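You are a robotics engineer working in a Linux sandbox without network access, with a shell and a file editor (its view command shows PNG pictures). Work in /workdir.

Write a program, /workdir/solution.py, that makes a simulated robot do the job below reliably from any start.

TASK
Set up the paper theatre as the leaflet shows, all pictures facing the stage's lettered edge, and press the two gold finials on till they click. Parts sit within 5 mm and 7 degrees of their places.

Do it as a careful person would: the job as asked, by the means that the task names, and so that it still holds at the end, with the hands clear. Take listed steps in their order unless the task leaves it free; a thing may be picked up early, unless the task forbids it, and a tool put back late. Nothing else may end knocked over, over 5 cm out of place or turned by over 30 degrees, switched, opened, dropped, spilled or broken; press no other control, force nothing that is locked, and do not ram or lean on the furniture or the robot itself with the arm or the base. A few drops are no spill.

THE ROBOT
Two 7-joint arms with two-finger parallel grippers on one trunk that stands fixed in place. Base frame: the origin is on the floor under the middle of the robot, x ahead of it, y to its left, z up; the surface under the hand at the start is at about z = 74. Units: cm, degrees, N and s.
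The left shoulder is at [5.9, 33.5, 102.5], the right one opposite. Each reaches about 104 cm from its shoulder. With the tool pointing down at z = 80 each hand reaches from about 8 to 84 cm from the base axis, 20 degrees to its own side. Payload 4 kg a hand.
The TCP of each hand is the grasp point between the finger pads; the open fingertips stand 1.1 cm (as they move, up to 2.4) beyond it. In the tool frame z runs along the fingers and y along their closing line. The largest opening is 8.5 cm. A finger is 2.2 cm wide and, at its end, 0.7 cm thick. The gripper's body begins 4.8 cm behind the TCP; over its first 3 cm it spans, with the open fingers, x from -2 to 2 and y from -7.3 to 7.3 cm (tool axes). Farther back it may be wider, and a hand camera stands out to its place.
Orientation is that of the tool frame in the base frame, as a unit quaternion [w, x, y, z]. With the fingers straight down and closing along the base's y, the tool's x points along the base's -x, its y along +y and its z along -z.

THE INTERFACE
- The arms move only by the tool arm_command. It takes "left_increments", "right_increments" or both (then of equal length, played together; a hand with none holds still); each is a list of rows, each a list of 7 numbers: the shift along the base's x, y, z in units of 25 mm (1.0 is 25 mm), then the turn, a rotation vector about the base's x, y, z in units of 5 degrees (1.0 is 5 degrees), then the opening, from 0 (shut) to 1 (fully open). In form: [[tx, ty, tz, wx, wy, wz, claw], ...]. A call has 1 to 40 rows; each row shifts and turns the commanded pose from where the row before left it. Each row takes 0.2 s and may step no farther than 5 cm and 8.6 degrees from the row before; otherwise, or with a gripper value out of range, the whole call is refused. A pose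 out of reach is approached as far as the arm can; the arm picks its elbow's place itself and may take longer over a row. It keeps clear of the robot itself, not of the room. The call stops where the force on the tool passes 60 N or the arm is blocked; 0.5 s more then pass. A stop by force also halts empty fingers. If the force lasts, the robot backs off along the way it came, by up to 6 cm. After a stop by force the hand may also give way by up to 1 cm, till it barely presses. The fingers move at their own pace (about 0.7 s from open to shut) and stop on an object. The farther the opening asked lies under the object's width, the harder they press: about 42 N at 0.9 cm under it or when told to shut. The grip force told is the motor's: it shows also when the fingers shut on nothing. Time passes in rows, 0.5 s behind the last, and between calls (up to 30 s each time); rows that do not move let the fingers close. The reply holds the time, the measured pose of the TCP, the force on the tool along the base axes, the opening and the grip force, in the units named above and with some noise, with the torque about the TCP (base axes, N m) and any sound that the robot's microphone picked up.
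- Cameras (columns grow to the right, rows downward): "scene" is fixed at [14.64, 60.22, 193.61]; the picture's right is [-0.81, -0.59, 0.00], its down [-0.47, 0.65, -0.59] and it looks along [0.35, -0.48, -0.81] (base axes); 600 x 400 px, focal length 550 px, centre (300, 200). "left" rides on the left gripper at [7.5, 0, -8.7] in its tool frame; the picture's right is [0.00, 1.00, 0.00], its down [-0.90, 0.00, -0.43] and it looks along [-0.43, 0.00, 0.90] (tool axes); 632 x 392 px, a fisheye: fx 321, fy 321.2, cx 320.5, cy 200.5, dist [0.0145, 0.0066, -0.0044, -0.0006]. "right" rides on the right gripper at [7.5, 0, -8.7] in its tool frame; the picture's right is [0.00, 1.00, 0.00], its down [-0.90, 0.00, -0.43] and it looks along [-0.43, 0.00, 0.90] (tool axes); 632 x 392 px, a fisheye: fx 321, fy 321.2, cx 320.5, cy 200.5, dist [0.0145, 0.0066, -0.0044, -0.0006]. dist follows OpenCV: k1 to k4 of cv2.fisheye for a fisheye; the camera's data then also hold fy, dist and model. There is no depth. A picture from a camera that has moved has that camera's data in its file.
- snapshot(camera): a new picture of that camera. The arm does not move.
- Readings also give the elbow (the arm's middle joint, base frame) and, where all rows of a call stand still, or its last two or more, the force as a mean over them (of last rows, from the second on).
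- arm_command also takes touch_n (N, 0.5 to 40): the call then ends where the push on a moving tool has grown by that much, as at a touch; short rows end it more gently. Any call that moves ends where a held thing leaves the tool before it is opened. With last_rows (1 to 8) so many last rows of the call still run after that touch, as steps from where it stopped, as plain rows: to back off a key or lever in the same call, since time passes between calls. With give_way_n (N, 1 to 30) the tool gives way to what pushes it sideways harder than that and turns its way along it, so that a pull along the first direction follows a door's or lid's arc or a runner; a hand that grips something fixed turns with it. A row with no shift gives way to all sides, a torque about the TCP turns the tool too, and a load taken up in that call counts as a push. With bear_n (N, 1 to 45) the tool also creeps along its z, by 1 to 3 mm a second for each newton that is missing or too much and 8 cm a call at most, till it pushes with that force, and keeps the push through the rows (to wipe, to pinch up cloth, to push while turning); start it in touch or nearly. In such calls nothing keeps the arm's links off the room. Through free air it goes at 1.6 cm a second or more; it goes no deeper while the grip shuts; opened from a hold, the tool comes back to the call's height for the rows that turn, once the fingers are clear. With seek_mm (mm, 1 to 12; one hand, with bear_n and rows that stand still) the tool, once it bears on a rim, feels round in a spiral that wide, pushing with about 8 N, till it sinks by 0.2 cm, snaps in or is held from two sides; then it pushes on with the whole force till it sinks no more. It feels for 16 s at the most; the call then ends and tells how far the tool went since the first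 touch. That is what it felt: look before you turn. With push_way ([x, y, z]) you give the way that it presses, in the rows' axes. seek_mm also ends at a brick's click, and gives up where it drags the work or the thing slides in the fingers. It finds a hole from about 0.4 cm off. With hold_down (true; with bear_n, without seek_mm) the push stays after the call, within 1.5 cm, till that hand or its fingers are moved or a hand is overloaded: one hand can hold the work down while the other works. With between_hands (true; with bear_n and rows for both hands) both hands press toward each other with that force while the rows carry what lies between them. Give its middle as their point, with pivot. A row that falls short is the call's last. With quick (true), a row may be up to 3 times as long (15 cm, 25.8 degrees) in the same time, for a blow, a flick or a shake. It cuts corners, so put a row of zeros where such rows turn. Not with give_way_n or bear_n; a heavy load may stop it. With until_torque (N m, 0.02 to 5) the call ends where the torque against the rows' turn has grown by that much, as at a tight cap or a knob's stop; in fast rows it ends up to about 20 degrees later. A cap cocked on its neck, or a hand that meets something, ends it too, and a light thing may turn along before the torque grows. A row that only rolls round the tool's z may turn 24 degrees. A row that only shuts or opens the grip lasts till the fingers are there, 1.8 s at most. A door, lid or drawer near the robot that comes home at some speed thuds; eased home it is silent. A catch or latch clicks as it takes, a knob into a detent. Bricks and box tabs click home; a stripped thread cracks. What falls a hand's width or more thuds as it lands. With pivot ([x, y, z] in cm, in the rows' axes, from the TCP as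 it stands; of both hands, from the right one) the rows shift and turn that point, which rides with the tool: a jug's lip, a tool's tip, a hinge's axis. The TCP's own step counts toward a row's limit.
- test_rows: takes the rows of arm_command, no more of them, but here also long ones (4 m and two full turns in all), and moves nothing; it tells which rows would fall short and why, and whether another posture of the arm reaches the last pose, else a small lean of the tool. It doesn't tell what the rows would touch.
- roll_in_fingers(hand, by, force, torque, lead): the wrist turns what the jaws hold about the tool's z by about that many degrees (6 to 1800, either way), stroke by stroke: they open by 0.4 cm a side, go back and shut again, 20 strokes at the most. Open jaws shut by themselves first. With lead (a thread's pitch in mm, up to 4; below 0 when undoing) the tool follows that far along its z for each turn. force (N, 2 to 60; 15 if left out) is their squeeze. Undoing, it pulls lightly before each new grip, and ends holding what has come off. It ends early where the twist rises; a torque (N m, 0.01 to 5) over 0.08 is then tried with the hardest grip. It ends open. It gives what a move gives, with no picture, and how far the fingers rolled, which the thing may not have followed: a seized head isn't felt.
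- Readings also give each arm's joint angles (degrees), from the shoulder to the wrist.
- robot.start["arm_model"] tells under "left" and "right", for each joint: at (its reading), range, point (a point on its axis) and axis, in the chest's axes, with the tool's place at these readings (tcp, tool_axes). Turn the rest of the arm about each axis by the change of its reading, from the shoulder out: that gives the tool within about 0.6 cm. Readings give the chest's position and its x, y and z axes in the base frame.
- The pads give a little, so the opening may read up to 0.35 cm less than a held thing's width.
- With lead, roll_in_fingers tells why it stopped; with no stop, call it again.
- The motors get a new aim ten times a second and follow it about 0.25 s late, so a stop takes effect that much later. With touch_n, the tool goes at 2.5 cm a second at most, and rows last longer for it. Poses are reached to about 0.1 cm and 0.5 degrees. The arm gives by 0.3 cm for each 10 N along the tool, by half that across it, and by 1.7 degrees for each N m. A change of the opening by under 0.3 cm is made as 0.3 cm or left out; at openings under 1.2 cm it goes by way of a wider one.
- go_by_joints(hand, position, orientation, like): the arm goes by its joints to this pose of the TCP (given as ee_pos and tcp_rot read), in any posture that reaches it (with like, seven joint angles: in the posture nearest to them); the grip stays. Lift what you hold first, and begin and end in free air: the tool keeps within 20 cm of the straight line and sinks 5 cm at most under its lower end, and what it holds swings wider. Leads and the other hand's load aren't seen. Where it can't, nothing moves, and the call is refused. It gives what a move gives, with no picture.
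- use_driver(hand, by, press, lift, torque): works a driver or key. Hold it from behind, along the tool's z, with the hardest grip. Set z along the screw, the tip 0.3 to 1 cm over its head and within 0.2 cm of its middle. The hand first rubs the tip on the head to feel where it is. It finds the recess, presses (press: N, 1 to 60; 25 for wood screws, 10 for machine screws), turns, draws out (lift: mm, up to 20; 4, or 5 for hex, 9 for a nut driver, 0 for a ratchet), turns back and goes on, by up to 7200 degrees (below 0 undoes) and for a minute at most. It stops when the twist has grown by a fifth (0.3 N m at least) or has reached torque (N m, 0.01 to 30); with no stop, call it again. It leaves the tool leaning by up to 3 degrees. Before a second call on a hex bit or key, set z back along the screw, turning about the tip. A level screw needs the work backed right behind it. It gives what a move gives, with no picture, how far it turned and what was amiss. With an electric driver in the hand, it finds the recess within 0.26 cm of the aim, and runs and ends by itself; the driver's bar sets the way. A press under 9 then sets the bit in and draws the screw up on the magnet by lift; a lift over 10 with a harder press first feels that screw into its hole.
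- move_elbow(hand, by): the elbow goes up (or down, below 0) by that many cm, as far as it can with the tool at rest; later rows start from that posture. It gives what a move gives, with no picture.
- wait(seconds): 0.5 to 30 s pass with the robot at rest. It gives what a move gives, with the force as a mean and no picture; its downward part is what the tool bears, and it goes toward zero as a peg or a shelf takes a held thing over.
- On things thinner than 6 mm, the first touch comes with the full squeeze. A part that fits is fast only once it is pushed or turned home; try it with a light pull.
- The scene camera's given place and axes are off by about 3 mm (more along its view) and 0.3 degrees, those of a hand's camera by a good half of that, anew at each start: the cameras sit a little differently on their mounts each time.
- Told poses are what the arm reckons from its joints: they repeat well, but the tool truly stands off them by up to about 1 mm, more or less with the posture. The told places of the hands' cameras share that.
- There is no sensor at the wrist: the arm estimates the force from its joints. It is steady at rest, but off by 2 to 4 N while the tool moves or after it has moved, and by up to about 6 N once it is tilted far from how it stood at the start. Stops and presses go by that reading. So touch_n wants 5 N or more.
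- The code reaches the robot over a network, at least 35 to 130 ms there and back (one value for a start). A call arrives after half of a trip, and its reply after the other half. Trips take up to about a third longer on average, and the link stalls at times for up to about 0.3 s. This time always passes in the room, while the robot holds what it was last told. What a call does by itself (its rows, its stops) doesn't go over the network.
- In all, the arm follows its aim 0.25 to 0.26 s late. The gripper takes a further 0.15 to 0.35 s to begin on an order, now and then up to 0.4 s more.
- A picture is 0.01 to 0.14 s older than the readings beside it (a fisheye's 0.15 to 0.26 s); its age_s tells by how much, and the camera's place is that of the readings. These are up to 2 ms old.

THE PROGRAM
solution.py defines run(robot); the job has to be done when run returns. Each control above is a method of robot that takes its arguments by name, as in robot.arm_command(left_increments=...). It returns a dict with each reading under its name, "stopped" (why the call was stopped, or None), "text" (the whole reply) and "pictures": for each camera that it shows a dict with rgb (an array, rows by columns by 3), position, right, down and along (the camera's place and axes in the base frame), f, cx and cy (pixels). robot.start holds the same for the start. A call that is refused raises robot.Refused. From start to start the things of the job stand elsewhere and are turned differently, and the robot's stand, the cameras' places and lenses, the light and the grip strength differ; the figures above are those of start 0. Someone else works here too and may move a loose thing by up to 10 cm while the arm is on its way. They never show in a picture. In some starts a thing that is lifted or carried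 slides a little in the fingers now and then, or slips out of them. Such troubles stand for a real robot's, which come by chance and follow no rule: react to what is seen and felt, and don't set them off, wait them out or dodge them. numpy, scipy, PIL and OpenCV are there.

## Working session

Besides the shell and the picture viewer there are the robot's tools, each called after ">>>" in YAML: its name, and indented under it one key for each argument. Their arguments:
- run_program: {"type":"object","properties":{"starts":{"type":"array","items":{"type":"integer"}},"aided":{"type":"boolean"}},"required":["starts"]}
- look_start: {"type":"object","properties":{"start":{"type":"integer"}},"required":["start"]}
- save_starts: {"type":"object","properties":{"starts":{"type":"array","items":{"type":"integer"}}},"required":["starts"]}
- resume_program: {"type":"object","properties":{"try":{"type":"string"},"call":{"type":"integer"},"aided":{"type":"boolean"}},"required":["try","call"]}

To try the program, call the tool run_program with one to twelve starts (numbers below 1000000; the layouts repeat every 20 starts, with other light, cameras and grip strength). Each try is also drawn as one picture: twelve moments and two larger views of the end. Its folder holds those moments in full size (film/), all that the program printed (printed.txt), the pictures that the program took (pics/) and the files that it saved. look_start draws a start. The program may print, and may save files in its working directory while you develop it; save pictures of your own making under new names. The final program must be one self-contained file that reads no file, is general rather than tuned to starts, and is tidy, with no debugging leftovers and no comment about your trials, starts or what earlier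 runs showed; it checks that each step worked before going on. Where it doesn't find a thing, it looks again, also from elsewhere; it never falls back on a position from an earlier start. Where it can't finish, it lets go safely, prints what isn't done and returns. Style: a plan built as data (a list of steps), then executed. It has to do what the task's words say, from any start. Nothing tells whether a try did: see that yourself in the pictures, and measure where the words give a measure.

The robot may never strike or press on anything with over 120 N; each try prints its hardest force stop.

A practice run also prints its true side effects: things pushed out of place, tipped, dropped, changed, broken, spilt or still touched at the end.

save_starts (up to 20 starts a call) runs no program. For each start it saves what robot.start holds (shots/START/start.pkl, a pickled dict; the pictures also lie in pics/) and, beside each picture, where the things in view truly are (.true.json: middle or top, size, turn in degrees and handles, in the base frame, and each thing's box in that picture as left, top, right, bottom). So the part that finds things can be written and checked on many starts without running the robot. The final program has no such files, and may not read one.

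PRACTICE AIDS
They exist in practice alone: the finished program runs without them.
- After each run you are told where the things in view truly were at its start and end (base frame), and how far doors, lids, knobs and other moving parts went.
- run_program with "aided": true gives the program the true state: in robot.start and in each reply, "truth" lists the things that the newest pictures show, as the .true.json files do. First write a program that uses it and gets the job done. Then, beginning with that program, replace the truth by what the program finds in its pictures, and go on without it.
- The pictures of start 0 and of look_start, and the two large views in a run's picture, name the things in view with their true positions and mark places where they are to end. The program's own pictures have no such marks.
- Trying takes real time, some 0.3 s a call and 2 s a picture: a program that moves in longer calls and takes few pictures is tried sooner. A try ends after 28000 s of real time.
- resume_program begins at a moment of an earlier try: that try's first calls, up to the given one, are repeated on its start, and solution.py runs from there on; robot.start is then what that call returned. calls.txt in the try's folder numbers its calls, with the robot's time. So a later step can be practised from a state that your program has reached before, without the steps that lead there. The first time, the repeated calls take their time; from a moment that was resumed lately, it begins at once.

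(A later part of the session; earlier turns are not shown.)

```bash
cd /workdir && cat src/c_vision.py src/d_parts.py
```

```text
# ---------------------------------------------------------------- pictures and edge fitting

def tones(rgb):
    """Brightness, red against green and yellow against blue, on a log scale: a shadow changes only the first."""
    red, green, blue = np.moveaxis(np.log(np.asarray(rgb, np.float32) + 14), -1, 0)
    return np.stack([(red + green + blue) / 3, 2.2 * (red - green), 1.8 * ((red + green) / 2 - blue)], -1)


def sample(image, pixels):
    pixels = np.asarray(pixels, np.float32)
    flat = pixels.reshape(-1, 2)
    padded = np.zeros((-(-len(flat) // 1024) * 1024, 2), np.float32)
    padded[:len(flat)] = flat
    values = cv2.remap(image, padded.reshape(-1, 1024, 2), None, cv2.INTER_LINEAR, borderMode=cv2.BORDER_REPLICATE)
    return values.reshape(len(padded), -1)[:len(flat)].reshape(*pixels.shape[:-1], -1)


def told_pose(picture):
    return pose_from_axes(picture["position"], [picture["right"], picture["down"], picture["along"]])


class Camera:
    """A lens at a pose, and what is known to stand in its way."""

    def __init__(self, lens, pose, screens):
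        self.lens, self.pose, self.screens = lens, pose, screens

    @property
    def eye(self):
        return self.pose[:3, 3]

    def _bend(self, angle):
        k, square = self.lens["dist"], angle * angle
        return angle * (1 + square * (k[0] + square * (k[1] + square * (k[2] + square * k[3]))))

    def project(self, points, pose=None):
        local = apply(inverse(self.pose if pose is None else pose), points)
        radius = norm(local[..., :2]) + 1e-9
        angle = np.minimum(np.arctan2(radius, local[..., 2]), 1.5)
        spread = self._bend(angle) if "dist" in self.lens else np.tan(angle)
        focal = self.lens["f"], self.lens.get("fy", self.lens["f"])
        return local[..., :2] * (spread / radius)[..., None] * focal + (self.lens["cx"], self.lens["cy"])

    def rays(self, pixels):
        focal = self.lens["f"], self.lens.get("fy", self.lens["f"])
        flat = (np.asarray(pixels, float) - (self.lens["cx"], self.lens["cy"])) / focal
        spread = norm(flat)
        angle = np.arctan(spread)
        if "dist" in self.lens:
            for _ in range(6):
                angle = angle + spread - self._bend(angle)
        local = np.concatenate([unit(flat) * np.sin(angle)[..., None], np.cos(angle)[..., None]], -1)
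        return local @ self.pose[:3, :3].T

    def on_level(self, pixels, height):
        rays = self.rays(pixels)
        return self.eye + rays * ((height - self.eye[2]) / np.minimum(rays[..., 2], -1e-3))[..., None]

    def frames(self, pixels, margin=5):
        size = np.array(self.lens["rgb"].shape[1::-1])
        inside = ((pixels > margin) & (pixels < size - 1 - margin)).all(-1)
        return inside & (norm(pixels - (self.lens["cx"], self.lens["cy"])) < 345)

    def sees(self, points, screens=None):
        hidden = (self.screens if screens is None else self.screens + screens).hide(self.eye, points)
        return self.frames(self.project(points)) & ~hidden


class View(Camera):
    """One picture. The mount is how far the camera truly sits off its told pose."""

    def __init__(self, picture, mount, screens):
        self.told = told_pose(picture)
        super().__init__(picture, self.told @ nudge(mount), screens)
        self.rgb = cv2.GaussianBlur(picture["rgb"].astype(np.float32), (0, 0), 0.7)
        self.tones = tones(self.rgb).astype(np.float32)


class Edges(namedtuple("Edges", "points along outward step trust")):
    """Samples of a thing's edges in its own frame.

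    step is the change of tones from inside to outside (zeros where only a change of any kind is expected);
    trust tells how far the change of brightness counts.
    """

    @classmethod
    def of(cls, points, along, outward, step=(0, 0, 0), trust=1.0):
        points = np.asarray(points, float).reshape(-1, 3)
        fill = np.ones((len(points), 1))
        return cls(points, fill * along, fill * outward, fill * step, fill[:, 0] * trust)

    @classmethod
    def line(cls, start, end, outward, step, trust=1.0, spacing=0.5):
        start, end = np.array(start, float), np.array(end, float)
        count = max(1, int(round(norm(end - start) / spacing)))
        share = (np.arange(count)[:, None] + 0.5) / count
        return cls.of(start + share * (end - start), unit(end - start), outward, step, trust)

    @classmethod
    def ring(cls, middle, radius, step, trust=1.0, count=16):
        angle = np.arange(count) * 2 * np.pi / count
        outward = np.stack([np.cos(angle), np.sin(angle), 0 * angle], 1)
        return cls.of(middle + radius * outward, np.cross(UP, outward), outward, step, trust)

    @classmethod
    def joined(cls, sets):
        return cls(*(np.concatenate(column) for column in zip(*sets)))

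    def only(self, chosen):
        return Edges(*(column[chosen] for column in self))

    def moved(self, pose):
        rotation = pose[:3, :3].T
        return Edges(apply(pose, self.points), self.along @ rotation, self.outward @ rotation, self.step, self.trust)


def in_picture(view, edges):
    """Where edges (in the base frame) lie in the picture, with the outward normal there."""
    pixels = view.project(edges.points)
    along = unit(view.project(edges.points + 0.02 * edges.along) - pixels)
    normals = along[:, ::-1] * (1, -1)
    outward = view.project(edges.points + 0.02 * edges.outward) - pixels
    return pixels, normals * np.where((normals * outward).sum(1) < 0, -1, 1)[:, None]


def agreement(change, step, trust):
    """From -1 to 1: how well seen changes of tones agree with the expected steps."""
    weight = np.stack([trust, np.ones_like(trust), np.ones_like(trust)], -1)
    change, step = change * weight, unit(step * weight)
    size = norm(change)
    return np.where(norm(step) > 0.5, (change * step).sum(-1), 0.8 * size) / np.sqrt(size ** 2 + 0.1 ** 2)


Marks = namedtuple("Marks", "view points pixels normals weights expected")


def mark_edges(view, edges, pose, span, screens=None):
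    """Searches the picture across each edge sample, span cm to either side."""
    world = edges.moved(pose)
    seen = view.sees(world.points, screens)
    edges, world = edges.only(seen), world.only(seen)
    if not seen.any():
        return Marks(view, np.zeros((0, 3)), np.zeros((0, 2)), np.zeros((0, 2)), np.zeros(0), 0)
    pixels, normals = in_picture(view, world)
    reach = np.clip(span * view.lens["f"] / norm(world.points - view.eye), 1.6, 24)
    offsets = np.arange(-np.ceil(reach.max()) - 2, np.ceil(reach.max()) + 2.1, 0.5)
    lines = pixels[:, None] + offsets[None, :, None] * normals[:, None]
    sideways = (normals[:, ::-1] * (1, -1))[:, None]
    rgb = sum(sample(view.rgb, lines + side * sideways) for side in (-1.2, 0, 1.2)) / 3
    tone = tones(rgb)
    change, offsets = tone[:, 4:] - tone[:, :-4], offsets[2:-2]
    fits = agreement(change, edges.step[:, None], edges.trust[:, None])
    merit = fits * np.abs(fits) * norm(change) ** 0.5 * np.exp(-0.5 * (offsets / reach[:, None]) ** 2)
    best = np.clip(np.where(np.abs(offsets) <= reach[:, None], merit, -9).argmax(1), 2, len(offsets) - 3)
    rows = np.arange(len(best))
    slope = rgb[:, 3:-1] - rgb[:, 1:-3]
    slope = (slope * unit(rgb[rows, best + 4] - rgb[rows, best])[:, None]).sum(-1)
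    for _ in range(2):
        climb = np.stack([slope[rows, best + i] for i in (-1, 0, 1)]).argmax(0) - 1
        best = np.clip(best + climb, 1, len(offsets) - 2)
    before, peak, after = (slope[rows, best + i] for i in (-1, 0, 1))
    bend = np.minimum(before - 2 * peak + after, -1e-6)
    found = offsets[best] + 0.5 * np.clip(0.5 * (before - after) / bend, -0.6, 0.6)
    weights = fits[rows, best]
    good = (weights > 0.35) & (peak >= before) & (peak >= after) & (np.abs(found) <= reach + 0.5)
    return Marks(view, edges.points[good], (pixels + found[:, None] * normals)[good], normals[good],
                 weights[good], len(rows))


def misses(marks, pose, camera=None):
    """How many pixels each marked edge lies off the thing at this pose."""
    return ((marks.view.project(apply(pose, marks.points), camera) - marks.pixels) * marks.normals).sum(1)


def softened(residuals, scale):
    """Residuals shrunk so that least squares on them all but ignores the outliers."""
    return residuals * scale / np.sqrt(scale ** 2 + residuals ** 2)


Fit = namedtuple("Fit", "pose share count spread")


def fit_pose(edges_of, pose, views, leeway, spans=(0.5, 0.25, 0.1), screens=None):
    """Refines a pose till the thing's edges lie on those in the pictures.

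    edges_of gives the edges seen from an eye in the thing's frame. leeway is how far the pose may be off
    in each of its six freedoms (0: not at all). The fit tells the share and count of the edge samples
    that were met, and how uncertain each freedom stays.
    """
    leeway = np.array(leeway, float)
    free = leeway > 0
    values, spread, first = np.zeros(free.sum()), leeway.copy(), pose

    def pose_at(values):
        six = np.zeros(6)
        six[free] = values * leeway[free]
        return first @ nudge(six)

    for span in spans:
        marks = [mark_edges(view, edges_of(apply(inverse(pose), view.eye)), pose, span, screens) for view in views]
        if sum(len(mark.points) for mark in marks) < 4:
            return Fit(pose, 0.0, 0, leeway)
        scales = [max(0.7, 0.4 * span * mark.view.lens["f"] / norm(mark.view.eye - pose[:3, 3])) for mark in marks]

        def residuals(values):
            trial = pose_at(values)
            return np.concatenate([softened(misses(mark, trial), scale) * mark.weights
                                   for mark, scale in zip(marks, scales)] + [values])

        result = least_squares(residuals, values, method="lm", max_nfev=25 * (1 + len(values)), xtol=1e-4, ftol=1e-5)
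        values, pose = result.x, pose_at(result.x)
        spread[free] = np.sqrt(np.diag(np.linalg.inv(result.jac.T @ result.jac + np.eye(len(values))))) * leeway[free]
    count = sum(int((np.abs(misses(mark, pose)) < 1.1).sum()) for mark in marks)
    return Fit(pose, count / max(1, sum(mark.expected for mark in marks)), count, spread)


def fit_mount(edges_of, pose, views, mount):
    """Finds how a hand's camera sits from its views of one level thing; gives the mount and the thing's pose."""
    leeway = np.concatenate([(2, 2, 5), (0.2, 0.2, 0.25, 0.2, 0.2, 0.2), np.full(3 * len(views), 0.02)])
    values, first = np.concatenate([np.zeros(3), mount, np.zeros(3 * len(views))]) / leeway, pose

    def unpack(values):
        values = values * leeway
        cameras = [shift(*wobble) @ view.told @ nudge(values[3:9]) for view, wobble in zip(views, values[9:].reshape(-1, 3))]
        return first @ placed(values[0], values[1], 0, values[2]), values[3:9], cameras

    for span in (0.5, 0.25, 0.1):
        marks = [mark_edges(view, edges_of(apply(inverse(pose), view.eye)), pose, span) for view in views]

        def residuals(values):
            trial, _, cameras = unpack(values)
            return np.concatenate([softened(misses(mark, trial, camera), max(0.8, 6 * span)) * mark.weights
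                                   for mark, camera in zip(marks, cameras)] + [values])

        values = least_squares(residuals, values, method="lm", xtol=1e-4, ftol=1e-5).x
        pose, mount, cameras = unpack(values)
        for view, camera in zip(views, cameras):
            view.pose = camera
    met = sum(int((np.abs(misses(mark, pose)) < 1.1).sum()) for mark in marks)
    return mount, Fit(pose, met / max(1, sum(mark.expected for mark in marks)), met, None)


def match_poses(edges_of, poses, views, blur=0.0, screens=None, most=120):
    """A score for each of many like poses: how well the edges agree with the pictures, blurred by so many cm."""
    poses = np.asarray(poses)
    middle = poses[len(poses) // 2]
    total, count = np.zeros(len(poses)), np.zeros(len(poses))
    for view in views:
        edges = edges_of(apply(inverse(middle), view.eye))
        edges = edges.only(view.sees(apply(middle, edges.points), screens))
        if not len(edges.points):
            continue
        edges = edges.only(slice(None, None, -(-len(edges.points) // most)))
        width = max(1.2, blur * view.lens["f"] / norm(middle[:3, 3] - view.eye))
        image = cv2.GaussianBlur(view.tones, (0, 0), 0.6 * width) if width > 1.2 else view.tones
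        points = edges.points @ poses[:, :3, :3].transpose(0, 2, 1) + poses[:, None, :3, 3]
        pixels = view.project(points)
        normals = width * in_picture(view, edges.moved(middle))[1]
        change = sample(image, pixels + normals) - sample(image, pixels - normals)
        total += (agreement(change, edges.step, edges.trust) * view.frames(pixels)).sum(1)
        count += len(edges.points)
    return total / np.maximum(count, 1)


def sweep_level(views, edges, height, area, yaws, keep=6):
    """The likeliest poses of a level outline at this height, anywhere in the area (x0, x1, y0, y1)."""
    cell, rim = 0.5, 21.0
    xs, ys = np.arange(area[0] - rim, area[1] + rim, cell), np.arange(area[2] - rim, area[3] + rim, cell)
    ground = np.stack([*np.meshgrid(xs, ys), np.full((len(ys), len(xs)), height)], -1)
    weight = np.array([edges.trust[0], 1, 1], np.float32)
    step = unit(edges.step[0] * weight)
    field, cover = np.zeros((len(ys), len(xs), 2), np.float32), np.zeros((len(ys), len(xs), 1), np.float32)
    for view in views:
        seen = view.sees(ground.reshape(-1, 3)).reshape(ground.shape[:2]).astype(np.uint8)
        seen = cv2.erode(seen, np.ones((3, 3), np.uint8))[..., None]
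        flat = cv2.GaussianBlur(sample(cv2.GaussianBlur(view.tones, (0, 0), 1.5), view.project(ground)), (0, 0), 0.8)
        slopes = np.stack(np.gradient(flat * weight, axis=(1, 0)), 2) * 2
        field += seen * (slopes @ step) / np.sqrt((slopes ** 2).sum((2, 3)) + 0.06 ** 2)[..., None]
        cover += seen
    field /= np.maximum(cover, 1)
    size, found = int(2 * rim / cell) + 1, []
    for yaw in yaws:
        turned = edges.moved(turn(2, yaw))
        stamp = np.zeros((size, size, 2), np.float32)
        cells = np.round(turned.points[:, :2] / cell).astype(int) + size // 2
        stamp[cells[:, 1], cells[:, 0]] = turned.outward[:, :2]
        scores = cv2.matchTemplate(field, stamp, cv2.TM_CCORR)
        for _ in range(3):
            _, score, _, (i, j) = cv2.minMaxLoc(scores)
            found.append((score, area[0] + i * cell, area[2] + j * cell, yaw))
            cv2.circle(scores, (i, j), 8, -1e9, -1)
    best = []
    for _, x, y, yaw in sorted(found, reverse=True):
        if all(np.hypot(x - other[0], y - other[1]) > 3 or abs(wrap(2 * (yaw - other[2]))) > 24 for other in best):
            best.append((x, y, yaw))
    return [placed(x, y, height, yaw) for x, y, yaw in best[:keep]]


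# ---------------------------------------------------------------- the kit

TABLE_Z = 74.0
TAB = 1.2                       # how deep a tab or a post's foot sits in a board
STAGE_SIZE, BOARD_SIZE = (29.0, 20.5, 3.0), (26.0, 30.0, 1.6)
< truncated lines 306-354 >
...0, 125), panel(-0.65, 0.65, 1.3, 3.95)), ((200, 190, 130), panel(-1.9, -0.7, 4.55, 6.0)),
                ((200, 190, 130), panel(0.7, 1.9, 4.55, 6.0)), ((200, 190, 130), oval(0, 7.8, 0.5, 0.5))],
    "fir tree": TUFT + [(BROWN, panel(-0.52, 0.52, 2.15, 2.8)), (FIR, gable(2.85, 2.75, 7.6)),
                        (FIR, gable(2.35, 5.35, 10.1)), (FIR, gable(1.7, 7.95, 12.5))],
    "pink flower": STALK + petals(PINK, 6.35, 5, 1.35, 1.08, 0.85) + [(YELLOW, oval(0, 6.35, 0.55, 0.55))],
    "tulip": STALK + [(PURPLE, oval(0.72 * s, 6.4, 1.1, 1.85, -10 * s)) for s in (-1, 1)]
             + [(PURPLE, oval(0, 6.55, 1.0, 2.0))],
    "sunflower": STALK + petals(YELLOW, 6.35, 10, 1.5, 0.93, 0.52) + [(BROWN, oval(0, 6.35, 0.92, 0.92))],
    "snail": [(SAND, dome(0, 1.3, 2.7, 1.0)), ((150, 100, 55), oval(-0.4, 3.45, 1.8, 1.85)),
              (SAND, oval(2.1, 2.7, 0.62, 1.25, -12))],
    "toadstool": [(GRASS, dome(0, 1.3, 2.15, 0.62)), (CREAM, panel(-0.72, 0.72, 1.9, 2.9)), (RED, dome(0, 2.88, 2.62, 2.5))]
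                 + [(WHITE, oval(x, z, 0.3, 0.3)) for x, z in ((-1.4, 3.7), (1.4, 3.7), (0, 4.5), (-0.1, 3.4))],
    "arch": [(RED, dome(0, 1.25, 9.9, 3.35)), ((215, 195, 145), oval(0, 2.8, 4.4, 1.05))],
}
HANDLES = {"backdrop": (0, 13.6), "apple tree": (0, 9.6), "cottage": (0, 7.0), "fir tree": (0, 9.3),
           "pink flower": (0, 6.4), "tulip": (0, 6.5), "sunflower": (0, 6.4), "snail": (-0.3, 3.4),
           "toadstool": (0, 3.3), "arch": (0, 2.7)}

# Where the kit's two boards carry their parts: (x, y, z, yaw) on each board's top.
BOARDS = {
    "scenery board": {"backdrop": (0, 11, -TAB), "cottage": (6.5, 3, -TAB), "fir tree": (-4.5, 3, -TAB),
                      "sunflower": (-3, -4, -TAB), "tulip": (7.5, -4, -TAB), "toadstool": (4, -11, -TAB)},
    "arch board": {"apple tree": (-8.5, 9, -TAB), "pink flower": (-8.5, 0.5, -TAB), "snail": (-8.5, -8, -TAB),
                   "first post": (0.5, 3.5, -TAB), "second post": (0.5, 10.5, -TAB), "arch": (8.3, 0, 1.2, -90)},
}
RAILS = Boxes.spanning((5.8, 10.8, -8.5, -7.5, 0, 1.2), (5.8, 10.8, 7.5, 8.5, 0, 1.2))

# The stage's slots, (x, y) on its top with the lettered edge toward -y, as the leaflet fills them.
SLOTS = {"backdrop": (0, 8.15), "apple tree": (-7.2, 4.35), "cottage": (0, 4.35), "fir tree": (7.2, 4.35),
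         "pink flower": (-6.8, -0.05), "tulip": (0, -0.05), "sunflower": (6.8, -0.05),
         "snail": (-4.2, -4.65), "toadstool": (4.2, -4.65)}


def tab_half(name):
    return 8.0 if name == "backdrop" else 1.5


def slab_edges(size, to_table, eye):
    """The rim of a slab's top: against its own darker side where that shows, else against the table."""
    sides = []
    for outward in np.array([(1, 0, 0), (0, 1, 0), (-1, 0, 0), (0, -1, 0)], float):
        middle, along = outward * size / 2, np.cross(UP, outward) * size / 2
        shown = (eye - middle) @ outward / norm(eye - middle) * size[2] > 0.12
        sides.append(Edges.line(middle - along, middle + along, outward,
                                DARKER if shown else to_table, 1.0 if shown else 0.4, spacing=0.7))
    return Edges.joined(sides)


def slot_edges(x, y, half):
    return Edges.joined([Edges.line((x - half + 0.2, y + 0.19 * s, -0.08), (x + half - 0.2, y + 0.19 * s, -0.08),
                                    (0, s, 0), BRIGHTER, spacing=0.7 if half > 2 else 0.35) for s in (-1, 1)]
                        + [Edges.of([(x + half * s, y, -0.08)] * 2, (0, 1, 0), (s, 0, 0), BRIGHTER) for s in (-1, 1)])


STAGE_HOLLOWS = Edges.joined([slot_edges(x, y, tab_half(name) + 0.05) for name, (x, y) in SLOTS.items()]
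                             + [Edges.ring((s * POST_X, POST_Y, -0.08), 0.75, BRIGHTER) for s in (-1, 1)])
WOOD_TO_TABLE, GREY_TO_TABLE = (-0.3, -0.45, -0.5), (-0.2, -0.25, 0.0)


def cylinder_edges(radius, z0, z1, eye, step, trust=1.0):
    """The two sides of an upright cylinder as the eye sees them."""
    toward = unit(eye * (1, 1, 0))
    back = min(0.9, radius / max(norm(eye[:2]), 1e-3))
    sides = [back * toward + s * np.sqrt(1 - back ** 2) * np.cross(UP, toward) for s in (-1, 1)]
    return Edges.joined([Edges.line(radius * side + z0 * UP, radius * side + z1 * UP, side, step, trust, 0.3)
                         for side in sides])


def ball_edges(middle, radius, eye, step, trust=1.0, count=28):
    """The outline of a ball as the eye sees it."""
    toward = unit(eye - middle)
    back = radius / norm(eye - middle)
    first = unit(np.cross(toward, (0.6, 0.8, 0.01)))
    angle = np.arange(count)[:, None] * 2 * np.pi / count
    around = np.cos(angle) * first + np.sin(angle) * np.cross(toward, first)
    outward = back * toward + np.sqrt(1 - back ** 2) * around
    return Edges.of(middle + radius * outward, np.cross(toward, around), around, step, trust)


class Thing:
    """Something on the table: its look (edges), its bulk (boxes, points) and where it was last seen (pose)."""

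    def __init__(self, name, boxes, points):
        self.name, self.boxes, self.points = name, boxes, points
        self.base, self.local = None, None

    @property
    def pose(self):
        if self.base is None:
            return self.local
        return None if self.base.pose is None else self.base.pose @ self.local

    def put(self, pose, base=None):
        """Notes where it is; with a base it rides along when that is seen to have moved."""
        self.base, self.local = base, pose if base is None else inverse(base.pose) @ pose


class Leaflet(Thing):
    """An A3 sheet that leans back; its frame lies in the middle of its foot."""

    def __init__(self):
        lean = turn(0, -32)
        super().__init__("leaflet", Boxes.spanning((-21.5, 21.5, -0.5, 12, 0, 30.5)).moved(lean), np.zeros((0, 3)))
        corners = np.array([(-21, 0, 0), (21, 0, 0), (21, 0, 29.7), (-21, 0, 29.7)])
        self.rim = Edges.joined([Edges.line(start, end, np.cross((0, 1, 0), end - start), DARKER, spacing=1.0)
                                 for start, end in zip(corners, np.roll(corners, -1, 0))]).moved(lean)

    def edges(self, eye):
        return self.rim


class Slab(Thing):
    """The stage or a board; its frame lies in the middle of its top."""

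    def __init__(self, name, size, to_table, hollows=None, extras=Boxes()):
        x, y, z = size
        boxes = Boxes.spanning((-x / 2, x / 2, -y / 2, y / 2, -z, 0)) + extras
        super().__init__(name, boxes, boxes.outline(1.5))
        self.size, self.to_table, self.hollows = np.array(size), to_table, hollows
        self.top, self.focus = TABLE_Z + z, np.zeros(3)

    def edges(self, eye):
        rim = slab_edges(self.size, self.to_table, eye)
        return rim if self.hollows is None else Edges.joined([rim, self.hollows])


def grip_at(x, z, beyond, flip, tilt, thickness):
    """The tool's pose in a part's frame with the fingertips so far beyond the point (x, z)."""
    return tool_pose((x, 0, z, flip, tilt, 0)) @ shift(z=beyond - fingertip(thickness))


class CutOut(Thing):
    """A flat picture with a tab; its frame lies in the middle of the tab's lower edge.

    Like every part it offers grips (tool poses in its frame, with their merit) and variants (turns of it
    that change nothing or next to nothing, with their cost).
    """

    thickness, scale = 0.3, 50

    def __init__(self, name, extras=Boxes()):
        self.layers, (x, z) = PICTURES[name], HANDLES[name]
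        if name in SLOTS:
            self.layers = [(CREAM, panel(-tab_half(name) + 0.1, tab_half(name) - 0.1, 0.1, 1.3))] + self.layers
        self.paint = np.full((18 * self.scale, 24 * self.scale), -1, np.int32)
        for index, (_, shape) in enumerate(self.layers):
            cv2.fillPoly(self.paint, [self._cells(shape)], index)
        filled = cv2.dilate((self.paint >= 0).astype(np.uint8), np.ones((9, 9), np.uint8))
        rim = np.concatenate(cv2.findContours(filled, cv2.RETR_EXTERNAL, cv2.CHAIN_APPROX_NONE)[0])[::20, 0]
        inner = np.argwhere(filled[::self.scale, ::self.scale])[:, ::-1] * self.scale
        flat = np.concatenate([rim, inner]) / self.scale - (12, 1)
        low, high = flat.min(0), flat.max(0)
        super().__init__(name, Boxes.spanning((low[0], high[0], -0.15, 0.15, low[1], high[1])) + extras,
                         np.concatenate([np.insert(flat, 1, 0, 1), extras.outline(0.7)]))
        self.face = Edges.joined([self._layer_edges(index) for index in range(len(self.layers))])
        self.focus = np.array([0, 0, 0.6 * high[1]])
        self.variants = [(shift(z=TAB) @ turn(0, np.clip(lean, -2, 2)) @ shift(z=z - TAB)
                          @ turn(0, lean - np.clip(lean, -2, 2)) @ shift(z=-z), abs(lean))
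                         for lean in (0, -2, 2, -3.5, 3.5, -5, 5, -7, 7)]
        grips = [(grip_at(x, z, beyond, flip, tilt, self.thickness), tilt)
                 for beyond, flip, tilt in product((1.7, 1.1, 0.5, -0.1, -0.7), (0, 180), range(-40, 41, 10))]
        self.grips = [(grip, min(self._covered(grip), 6) / 2 - abs(tilt) / 25) for grip, tilt in grips
                      if self._covered(grip) > 2.3 and self._clears(grip, extras)]

    def _cells(self, flat):
        return np.round((np.asarray(flat) + (12, 1)) * self.scale).astype(np.int32)

    def layer_at(self, flat):
        cells = np.clip(self._cells(flat), 0, np.array(self.paint.shape[::-1]) - 1)
        return self.paint[cells[..., 1], cells[..., 0]]

    def _covered(self, grip):
        """How many square cm of the picture a pad covers."""
        x, z = np.meshgrid(np.arange(-1, 1.1, 0.2), fingertip(self.thickness) - np.arange(0.1, 3.7, 0.2))
        return 0.04 * (self.layer_at(apply(grip, np.stack([x, 0 * x, z], -1))[..., ::2]) >= 0).sum()

    def _clears(self, grip, extras):
        gripper = Gripper.at(self.thickness)
        return min(gripper.body.distance(apply(inverse(grip), self.points)),
                   extras.distance(apply(grip, gripper.points))) > 0.35

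    def _layer_edges(self, index):
        """The edges of one coloured shape where it lies on top and stands out against what is beside it."""
        shape = self.layers[index][1]
        closed = np.concatenate([shape, shape[:1]])
        run = np.concatenate([[0], np.cumsum(norm(np.diff(closed, axis=0)))])
        spots = np.arange(0.13, run[-1], 0.6 if run[-1] > 20 else 0.28)
        flat = np.stack([np.interp(spots, run, closed[:, i]) for i in (0, 1)], 1)
        along = unit(np.diff(closed, axis=0))[np.searchsorted(run, spots) - 1]
        outward = along[:, ::-1] * (1, -1)
        colours = tones([colour for colour, _ in self.layers] + [CREAM])
        step = colours[self.layer_at(flat + 0.1 * outward)] - colours[index]
        keep = (self.layer_at(flat - 0.06 * outward) == index) & (norm(step) > 0.35)
        return Edges.of(np.insert(flat, 1, -0.15, 1), np.insert(along, 1, 0, 1), np.insert(outward, 1, 0, 1),
                        step, 0.8).only(keep)

    def edges(self, eye):
        """The picture's edges, if the eye is far enough in front of it."""
        return self.face.only(unit(eye - self.face.points)[:, 1] < -0.22)


class Arch(CutOut):
    """A bar with two holes under a flat crest; its frame lies in the middle of the bar's underside."""

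    def __init__(self):
        x, y, z = BAR
        super().__init__("arch", Boxes.spanning((-x, x, -y, y, 0, z)))
        self.focus, self.variants = np.array([0, 0, z]), [(np.eye(4), 0)]

    def edges(self, eye):
        x, y, z = BAR
        sets = [super().edges(eye)] + [Edges.ring((s * POST_X, 0, z), 0.46, (1, 0.3, 0), count=12) for s in (-1, 1)]
        for outward in np.array([(1, 0, 0), (0, 1, 0), (-1, 0, 0), (0, -1, 0)], float):
            middle, along = outward * BAR, np.cross(UP, outward) * BAR
            facing = (eye - middle) @ outward > 0
            level = (0 if facing == (eye[2] > z / 2) else z) * UP
            side = Edges.line(middle - along + level, middle + along + level,
                              outward * 0.05 + (level - z / 2 * UP) if abs(unit(eye - middle)[2]) < 0.5 else outward,
                              (0.2, -1, -0.4), 0.4, 0.6 if outward[1] else 0.25)
            behind_crest = not facing and outward[1] and abs(eye[1]) > 0.2 * eye[2]
            sets.append(side.only(np.abs(side.points[:, 0]) > (10.5 if behind_crest else -1)))
        return Edges.joined(sets)


class Post(Thing):
    """A red rod with a thin peg on top; its frame lies in the middle of its foot."""

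    thickness = 2 * POST_RADIUS
    variants = [(turn(2, spin), 0) for spin in range(0, 360, 20)]

    def __init__(self, name):
        rings = [Edges.ring(z * UP, POST_RADIUS if z < POST_SHOULDER else PEG_RADIUS, BRIGHTER, count=6).points
                 for z in np.linspace(0, POST_HEIGHT, 22)]
        super().__init__(name, Boxes.spanning((-0.7, 0.7, -0.7, 0.7, 0, POST_SHOULDER),
                                              (-0.4, 0.4, -0.4, 0.4, POST_SHOULDER, POST_HEIGHT)), np.concatenate(rings))
        self.focus = np.array([0, 0, 11.0])
        self.grips = [(grip_at(0, POST_SHOULDER - 1.9, 1.8, 0, tilt, self.thickness), 3 - abs(tilt) / 25)
                      for tilt in (0, -15, 15, -30, 30)]

    def edges(self, eye):
        return cylinder_edges(POST_RADIUS, POST_DEPTH + 0.3, POST_SHOULDER - 0.2, eye, (0.3, -1, -0.3), 0.5)


class Finial(Thing):
    """A gold ball on a collar; its frame lies in the ball's middle, with the socket toward -z."""

    thickness = 2 * BALL_RADIUS

    def __init__(self, name):
        rings = [Edges.ring(z * UP, np.sqrt(BALL_RADIUS ** 2 - z ** 2), BRIGHTER, count=10).points
                 for z in (-0.55, 0, 0.55, 0.9, 1.09)]
        rings.append(Edges.ring(-BALL_HEIGHT * UP, COLLAR_RADIUS, BRIGHTER, count=10).points)
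        super().__init__(name, Boxes.spanning((-0.8, 0.8, -0.8, 0.8, -BALL_HEIGHT, 0.8)), np.concatenate(rings))

    def edges(self, eye):
        step = (0, -0.35, -1)
        ball = ball_edges(np.zeros(3), BALL_RADIUS, eye, step, 0.0)
        rim = Edges.ring(-BALL_HEIGHT * UP, COLLAR_RADIUS, step, 0.0, 24)
        facing = ((eye - rim.points) * rim.outward).sum(1) > 0
        rim = rim.only(facing != (eye[2] < -BALL_HEIGHT))
        rim = rim._replace(outward=rim.outward + (rim.points - [0, 0, -1.1]) * UP * 2)
        sides = Edges.joined([cylinder_edges(COLLAR_RADIUS, -BALL_HEIGHT + z, -BALL_HEIGHT + z + 0.1, eye, step, 0.0)
                              for z in (0.05, 0.2, 0.35, 0.5)])
        collar = Edges.joined([rim, sides])
        clear = norm(np.cross(unit(collar.points - eye), eye)) > BALL_RADIUS + 0.04
        rays = unit(ball.points - eye)
        covered = np.zeros(len(rays), bool)
        for z in (-BALL_HEIGHT, -1.2, -0.9):
            crossing = eye + rays * ((z - eye[2]) / np.where(np.abs(rays[:, 2]) < 1e-6, 1e-6, rays[:, 2]))[:, None]
            covered |= norm(crossing[:, :2]) < COLLAR_RADIUS + 0.05
        return Edges.joined([ball.only(~covered & (ball.points[:, 2] > -0.72)), collar.only(clear)])
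```

```bash
cd /workdir && sed -n 1,60p src/d_parts.py && cat src/e_motion.py
```

```text
# ---------------------------------------------------------------- the kit

TABLE_Z = 74.0
TAB = 1.2                       # how deep a tab or a post's foot sits in a board
STAGE_SIZE, BOARD_SIZE = (29.0, 20.5, 3.0), (26.0, 30.0, 1.6)
POST_RADIUS, PEG_RADIUS, POST_SHOULDER, POST_HEIGHT, POST_DEPTH = 0.7, 0.4, 16.8, 19.0, 2.0
POST_X, POST_Y = 12.5, -7.85    # the post holes in the stage, along its lettered edge
BAR = (13.8, 1.0, 1.2)          # half length, half width and thickness of the arch's bar
BALL_RADIUS, COLLAR_RADIUS, BALL_HEIGHT = 1.1, 0.8, 1.5

CREAM, WHITE, GRASS, LEAF = (205, 195, 170), (200, 198, 188), (95, 135, 55), (65, 120, 60)
RED, BROWN, YELLOW, PINK = (175, 58, 46), (115, 75, 45), (205, 170, 35), (200, 85, 140)
PURPLE, FIR, SKY, SAND = (100, 50, 125), (45, 100, 80), (110, 145, 170), (205, 178, 125)
BRIGHTER, DARKER = (1, 0, 0), (-1, 0, 0)


def oval(x, z, across, up, angle=0.0, arc=360):
    steps = np.radians(np.linspace(0, arc, 33))[:32 if arc == 360 else 33]
    flat = np.stack([across * np.cos(steps), up * np.sin(steps)], 1)
    return flat @ turn(2, angle)[:2, :2].T + (x, z)


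def dome(x, z, across, up):
    return oval(x, z, across, up, arc=180)


def panel(x0, x1, z0, z1):
    return np.array([(x0, z0), (x1, z0), (x1, z1), (x0, z1)], float)


def gable(half, z0, z1):
    return np.array([(-half, z0), (half, z0), (0, z1)], float)


def petals(colour, z, count, radius, length, width):
    angles = 90 + np.arange(count) * 360 / count
    return [(colour, oval(radius * np.cos(np.radians(a)), z + radius * np.sin(np.radians(a)), length, width, a))
            for a in angles]


TUFT = [(GRASS, dome(0, 1.3, 2.2, 0.9))]
STALK = TUFT + [(LEAF, panel(-0.27, 0.27, 2.2, 5.0))] + [(LEAF, oval(1.12 * s, 3.2, 1.27, 0.5, 33 * s)) for s in (-1, 1)]

# What each cut-out shows, back to front, and the point (x, z) of it that fingers take.
PICTURES = {
    "backdrop": [(SKY, np.concatenate([[(-10.85, 1.3), (10.85, 1.3)], dome(0, 13.1, 10.85, 3.1)])),
                 ((110, 140, 65), dome(-4.3, 1.3, 6.3, 4.0)), (GRASS, dome(4.8, 1.3, 5.8, 3.0)),
                 (YELLOW, oval(0, 13.1, 1.5, 1.5)), (WHITE, oval(-6.2, 13.35, 2.4, 0.8)),
                 (WHITE, oval(-6.6, 13.95, 1.2, 0.8)), (WHITE, oval(6.0, 13.5, 2.4, 0.8)),
                 (WHITE, oval(5.6, 14.1, 1.2, 0.8))],
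    "apple tree": TUFT + [(BROWN, panel(-0.6, 0.6, 2.2, 6.0)), ((95, 150, 70), oval(0, 8.95, 2.9, 3.45))]
                  + [(RED, oval(x, z, 0.42, 0.42)) for x, z in ((0, 8.7), (-1.4, 7.9), (1, 7.1), (1.6, 9.5), (-0.8, 10.5))],
    "cottage": [((190, 115, 50), panel(-2.6, 2.6, 1.3, 6.6)), ((130, 65, 45), gable(2.95, 6.55, 9.95)),
                ((55, 90, 125), panel(-0.65, 0.65, 1.3, 3.95)), ((200, 190, 130), panel(-1.9, -0.7, 4.55, 6.0)),
                ((200, 190, 130), panel(0.7, 1.9, 4.55, 6.0)), ((200, 190, 130), oval(0, 7.8, 0.5, 0.5))],
    "fir tree": TUFT + [(BROWN, panel(-0.52, 0.52, 2.15, 2.8)), (FIR, gable(2.85, 2.75, 7.6)),
                        (FIR, gable(2.35, 5.35, 10.1)), (FIR, gable(1.7, 7.95, 12.5))],
    "pink flower": STALK + petals(PINK, 6.35, 5, 1.35, 1.08, 0.85) + [(YELLOW, oval(0, 6.35, 0.55, 0.55))],


# ---------------------------------------------------------------- the scene

POSTS, FINIALS = ("first post", "second post"), ("first finial", "second finial")

# The room that the hands leave to the right wall, the leaflet and the kit till they have been seen.
UNSEEN_WALL = -56.0
UNSEEN_LEAFLET = Boxes.spanning((-34, 34, 0, 20, 0, 31)).moved(placed(80, 0, TABLE_Z, -90) @ turn(0, -32))
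UNSEEN_KIT = Boxes.spanning((38, 110, -60, 60, TABLE_Z, TABLE_Z + 21))


def bulk_of(things):
    return sum((thing.boxes.moved(thing.pose) for thing in things), Boxes())


class Scene:
    """The room and the kit, as last seen."""

    def __init__(self):
        self.wall, self.leaflet = UNSEEN_WALL, Leaflet()
        self.stage = Slab("stage", STAGE_SIZE, WOOD_TO_TABLE, STAGE_HOLLOWS)
        self.boards = [Slab(name, BOARD_SIZE, GREY_TO_TABLE, extras=RAILS if "arch" in BOARDS[name] else Boxes())
                       for name in BOARDS]
        self.slabs = [self.stage, *self.boards]
        self.parts = {part.name: part for part in [*map(CutOut, SLOTS), *map(Post, POSTS), Arch(), *map(Finial, FINIALS)]}
        for part in self.parts.values():
            self.return_to_board(part)

    def return_to_board(self, part):
        """Expects the part where the kit's boards carry it."""
        for board in self.boards:
            if part.name in BOARDS[board.name]:
                part.base, part.local = board, placed(*BOARDS[board.name][part.name])

    def standing(self, *but):
        """The parts whose places are known."""
        return [part for part in self.parts.values() if part.pose is not None and part not in but]

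    def riders(self, slab):
        return [part for part in self.parts.values() if part.base is slab]

    def furniture(self):
        room = Boxes.spanning((15, 130, -100, 150, TABLE_Z - 10, TABLE_Z), (-50, 130, self.wall - 30, self.wall, 0, 250))
        room += UNSEEN_LEAFLET if self.leaflet.pose is None else bulk_of([self.leaflet])
        return room + (UNSEEN_KIT if any(slab.pose is None for slab in self.slabs) else bulk_of(self.slabs))

    def screens(self, *but):
        """What may hide a thing from a camera."""
        slabs = [slab for slab in self.slabs if slab.pose is not None and slab not in but]
        return bulk_of(self.standing(*but)) + bulk_of(slabs).moved(shift(z=-0.2))


# ---------------------------------------------------------------- planning moves

STRIDE, SWING = 1.5, 2.7        # spacing of the poses that are checked along a way
TIGHT, ROOMY = 0.2, 1.5         # clearance wanted next to the work and on the way
LEAST_SPARE = 0.5               # how much the arm stays short of its full stretch
LINK_RADIUS = 7.5
KIT_TOP = 98.0


class Arm:
    """One arm: its last readings, the pose it was sent to, its camera, and its load (at 'carried' in the tool's frame)."""

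    def __init__(self, hand, start):
        self.hand, self.lens = hand, start["pictures"][hand]
        self.chain = Chain(start["arm_model"][hand], pose_from_axes(start["chest position"], start["chest axes"]))
        self.read(start)
        self.camera, self.mount = inverse(self.tool) @ told_pose(self.lens), np.zeros(6)
        self.sent, self.asked, self.load, self.carried = self.tool, min(self.opening, 8.5), None, None

    def read(self, reply):
        self.tool = pose_of(reply[f"{self.hand}_ee_pos"], reply[f"{self.hand}_tcp_rot"])
        self.joints = np.radians(reply[f"{self.hand}_joint angles"])
        self.opening, self.force = reply[f"{self.hand}_opening"], np.array(reply[f"{self.hand}_wrist_force"])

    def bulk(self, but=None):
        boxes = Gripper.at(self.opening).boxes
        return (boxes if self.load in (None, but) else boxes + self.load.boxes.moved(self.carried)).moved(self.tool)

    def load_points(self):
        return None if self.load is None else apply(self.carried, self.load.points)


class Obstacles:
    """What one arm, its hand and its load must keep clear of."""

    def __init__(self, scene, other, but=()):
        parts = scene.standing(*but)
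        slabs = [slab for slab in scene.slabs if slab.pose is not None]
        self.points = np.concatenate([apply(other.tool, Gripper.at(other.opening).points)]
                                     + [apply(thing.pose, thing.points) for thing in parts + slabs])
        self.solids = scene.furniture() + other.bulk()
        self.all = self.solids + bulk_of(parts)
        self.links = along_links(other.chain.forward(other.joints)[1])

    def clearance(self, tool, opening, load=None):
        gripper = Gripper.at(opening)
        near = apply(inverse(tool), self.points)
        near = near[(np.abs(near - (3, 0, -15)) < (10.5, 9.5, 21)).all(1)]
        least = min(2.0, gripper.boxes.distance(near), self.solids.distance(apply(tool, gripper.points)))
        return least if load is None else min(least, self.all.distance(apply(tool, load)))

    def link_room(self, places):
        links = along_links(places)
        return min(self.all.distance(links), norm(links[:, None] - self.links).min() - LINK_RADIUS) - LINK_RADIUS


def ways(start, goal):
    """Corners of ways between two aims: straight, then ever higher and nearer to the robot."""
    yield [start, goal]
    low, tried = min(start[2], goal[2]), set()
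    detours = product((1.5, 4, 7, 10, 13, 16, 20, 24, 29, 35), (0, 8, 16, 28))
    for rise, back in sorted(detours, key=lambda detour: 2 * detour[0] + 1.5 * detour[1]):
        up, over = start.copy(), goal.copy()
        up[2], over[2] = max(start[2], min(low + rise, 118)), max(goal[2], min(low + rise, 118))
        if (up[2], over[2], back) not in tried:
            tried.add((up[2], over[2], back))
            near = [aim - (np.clip(aim[0] - 38, 0, back), 0, 0, 0, 0, 0) for aim in (up, over)]
            yield [start, up, *near, over, goal]


def clear_poses(chain, corners, clearance, tight):
    """Poses for the rows along these corners, closer together in narrow places; None if something is in the way."""
    aims, ends = [corners[0]], set()
    for start, end in zip(corners, corners[1:]):
        count = int(np.ceil(max(norm((end - start)[:3]) / STRIDE, norm((end - start)[3:]) / SWING) - 1e-6))
        aims += list(np.linspace(start, end, count + 1)[1:])
        ends.add(len(aims) - 1)
    poses, rooms = {}, {}
    for index in sorted(range(1, len(aims)), key=lambda index: -(index & -index)):
        pose = chain.drawn_in(tool_pose(aims[index]), LEAST_SPARE)
        away = min(0.3 * norm(pose[:2, 3] - end[:2]) + 0.04 * norm(aims[index][3:] - end[3:]) + least
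                   for end, least in ((corners[0], tight), (corners[-1], TIGHT)))
        poses[index], rooms[index] = pose, clearance(pose)
        if rooms[index] < min(ROOMY, away):
            return None
    chosen, last = [], 0
    for index in range(1, len(aims)):
        if index in ends or rooms[index] < ROOMY or index - last >= 3:
            chosen += [poses[index]] * (2 if index in ends else 1)
            last = index
    return chosen


def plan_route(chain, obstacles, start, joints, goal, opening, load=None, end_room=8):
    """A free way between two tool poses that leaves the joints end_room degrees: (its poses, those joints), or None."""
    def clearance(pose):
        return obstacles.clearance(pose, opening, load)

    def joints_after(poses):
        reached = joints
        for pose in poses:
            reached, places = chain.follow(reached, pose)
            if reached is None or chain.room(reached) < joint_room or obstacles.link_room(places) < link_room:
                return None
        return reached if chain.room(reached) >= end_room else None

    if chain.spare(goal) < LEAST_SPARE or clearance(goal) < TIGHT:
        return None
    tight = min(TIGHT, clearance(start) - 0.05)
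    joint_room = min(5.0, chain.room(joints) - 1)
    link_room = min(0.0, obstacles.link_room(chain.forward(joints)[1]) - 0.5)
    first, last = aim_of(start), aim_of(goal)
    nearest = wrap(last[3] - first[3])
    for spin in (nearest, nearest - np.copysign(360, nearest)):
        last[3], misfits = first[3] + spin, 0
        if abs(np.degrees(joints[6]) + chain.roll_sense * spin) > 260:
            continue
        for corners in ways(first, last):
            poses = clear_poses(chain, corners, clearance, tight)
            if poses is not None:
                reached, misfits = joints_after(poses), misfits + 1
                if reached is not None:
                    return poses, reached
                if misfits >= 4:
                    break
    return None


# ---------------------------------------------------------------- the robot

RESTS = {"left": tool_pose((40, 40, 105, 60, 0, 0)), "right": tool_pose((39, -36, 105, -60, 0, 0))}


class Rig:
    """The robot's arms and cameras, and the scene as they have seen it."""

    def __init__(self, robot):
        self.robot, self.scene = robot, Scene()
        self.arms = {hand: Arm(hand, robot.start) for hand in HANDS}

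    def other(self, arm):
        return self.arms[OTHER[arm.hand]]

    def obstacles(self, arm, *but):
        return Obstacles(self.scene, self.other(arm), but)

    def view(self, picture, mount=np.zeros(6)):
        return View(picture, mount, sum((arm.bulk(arm.load) for arm in self.arms.values()), Boxes()))

    def snapshot(self, arm):
        return self.view(self.robot.snapshot(camera=arm.hand)["pictures"][arm.hand], arm.mount)

    def command(self, arm, moves, **options):
        """Plays moves (a shift and a rotation vector each). Only a call that feels its way may end early."""
        steps = []
        for move in np.array(moves, float).reshape(-1, 6):
            count = int(np.ceil(max(norm(move[:3]) / 4.9, norm(move[3:]) / 8.5, 1)))
            steps += [move / count] * count
        for first in range(0, len(steps), 40):
            rows = [[*(step / (2.5, 2.5, 2.5, 5, 5, 5)).tolist(), float(arm.asked / 8.5)] for step in steps[first:first + 40]]
            try:
                reply = self.robot.arm_command(**{f"{arm.hand}_increments": rows}, **options)
            except self.robot.Refused as refusal:
                raise Trouble(f"a move was refused: {refusal}")
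            for step in steps[first:first + 40]:
                arm.sent = shift(*arm.sent[:3, 3] + step[:3]) @ nudge((0, 0, 0, *step[3:])) @ shift(*-arm.sent[:3, 3]) @ arm.sent
            for each in self.arms.values():
                each.read(reply)
            if reply["stopped"] or "bear_n" in options or gap(arm.sent, arm.tool)[0] > 1.5:
                arm.sent = arm.tool
            if arm.load is not None and arm.opening < 0.5 * arm.load.thickness:
                lost, arm.load = arm.load, None
                raise Trouble(f"the {lost.name} slipped out of the fingers")
            if reply["stopped"]:
                if not options:
                    raise Trouble(reply["stopped"])
                break
        return reply

    def drive(self, arm, poses, still=0, **options):
        """Moves through tool poses."""
        moves = [[*(after[:3, 3] - before[:3, 3]), *rotvec(after @ inverse(before))]
                 for before, after in zip([arm.sent, *poses], poses)]
        return self.command(arm, moves + [np.zeros(6)] * still, **options)

    def slide(self, arm, offset, stride=1.0, **options):
        """Moves straight, by so many cm a row."""
        count = max(1, int(np.ceil(norm(offset) / stride)))
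        return self.command(arm, [[*(np.array(offset) / count), 0, 0, 0]] * count, **options)

    def bear_down(self, arm, force, rows=8, **options):
        return self.command(arm, np.zeros((rows, 6)), bear_n=force, push_way=[0, 0, -1], **options)

    def set_opening(self, arm, opening):
        if abs(opening - arm.asked) > 0.05:
            arm.asked = opening
            self.command(arm, np.zeros(6))

    def route(self, arm, goal):
        return plan_route(arm.chain, self.obstacles(arm), arm.tool, arm.joints, goal, arm.opening, arm.load_points())

    def follow(self, arm, poses, feel=0.0):
        """Moves along a route; over its last so many cm it stops at a touch."""
        far = [index + 1 for index, pose in enumerate(poses) if gap(pose, poses[-1])[0] >= feel]
        split = far[-1] if far else 0
        if split:
            self.drive(arm, poses[:split], still=0 if feel else 1)
        if poses[split:] and self.drive(arm, poses[split:], touch_n=12)["stopped"]:
            raise Trouble(f"the {arm.hand} hand touched something on its way")
        if poses and gap(poses[-1], arm.tool)[0] > 1.5:
            raise Trouble(f"the {arm.hand} arm fell short")

    def go(self, arm, *goals, feel=0.0):
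        """Goes to the first of these poses to which there is a free way."""
        for goal in goals:
            route = self.route(arm, goal)
            if route is not None:
                self.follow(arm, route[0], feel)
                return goal
        raise Trouble(f"the {arm.hand} hand has no free way")

    def raise_elbow(self, arm):
        """The elbow drifts outward over many moves; this brings it back up, away from the wall."""
        if arm.chain.sag(arm.joints) > 3 and abs(np.degrees(arm.joints[6])) > 120:
            self.rest(arm)
        sag = arm.chain.sag(arm.joints)
        if sag > 3:
            arm.read(self.robot.move_elbow(hand=arm.hand, by=float(sag - 0.7)))

    def back_off(self, arm):
        """Draws the hand straight up till it and its load are above the kit."""
        rise = KIT_TOP - arm.bulk().outline()[:, 2].min()
        if rise > 1 and self.obstacles(arm).clearance(arm.tool, arm.opening, arm.load_points()) < 2:
            self.drive(arm, [arm.chain.drawn_in(raised(arm.tool, height), LEAST_SPARE)
                             for height in np.linspace(0, min(rise, 12), 9)[1:]], touch_n=20)

    def rest(self, arm):
        """Takes the hand out of the other's way."""
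        if gap(arm.tool, RESTS[arm.hand])[0] > 2:
            self.go(arm, RESTS[arm.hand])
```

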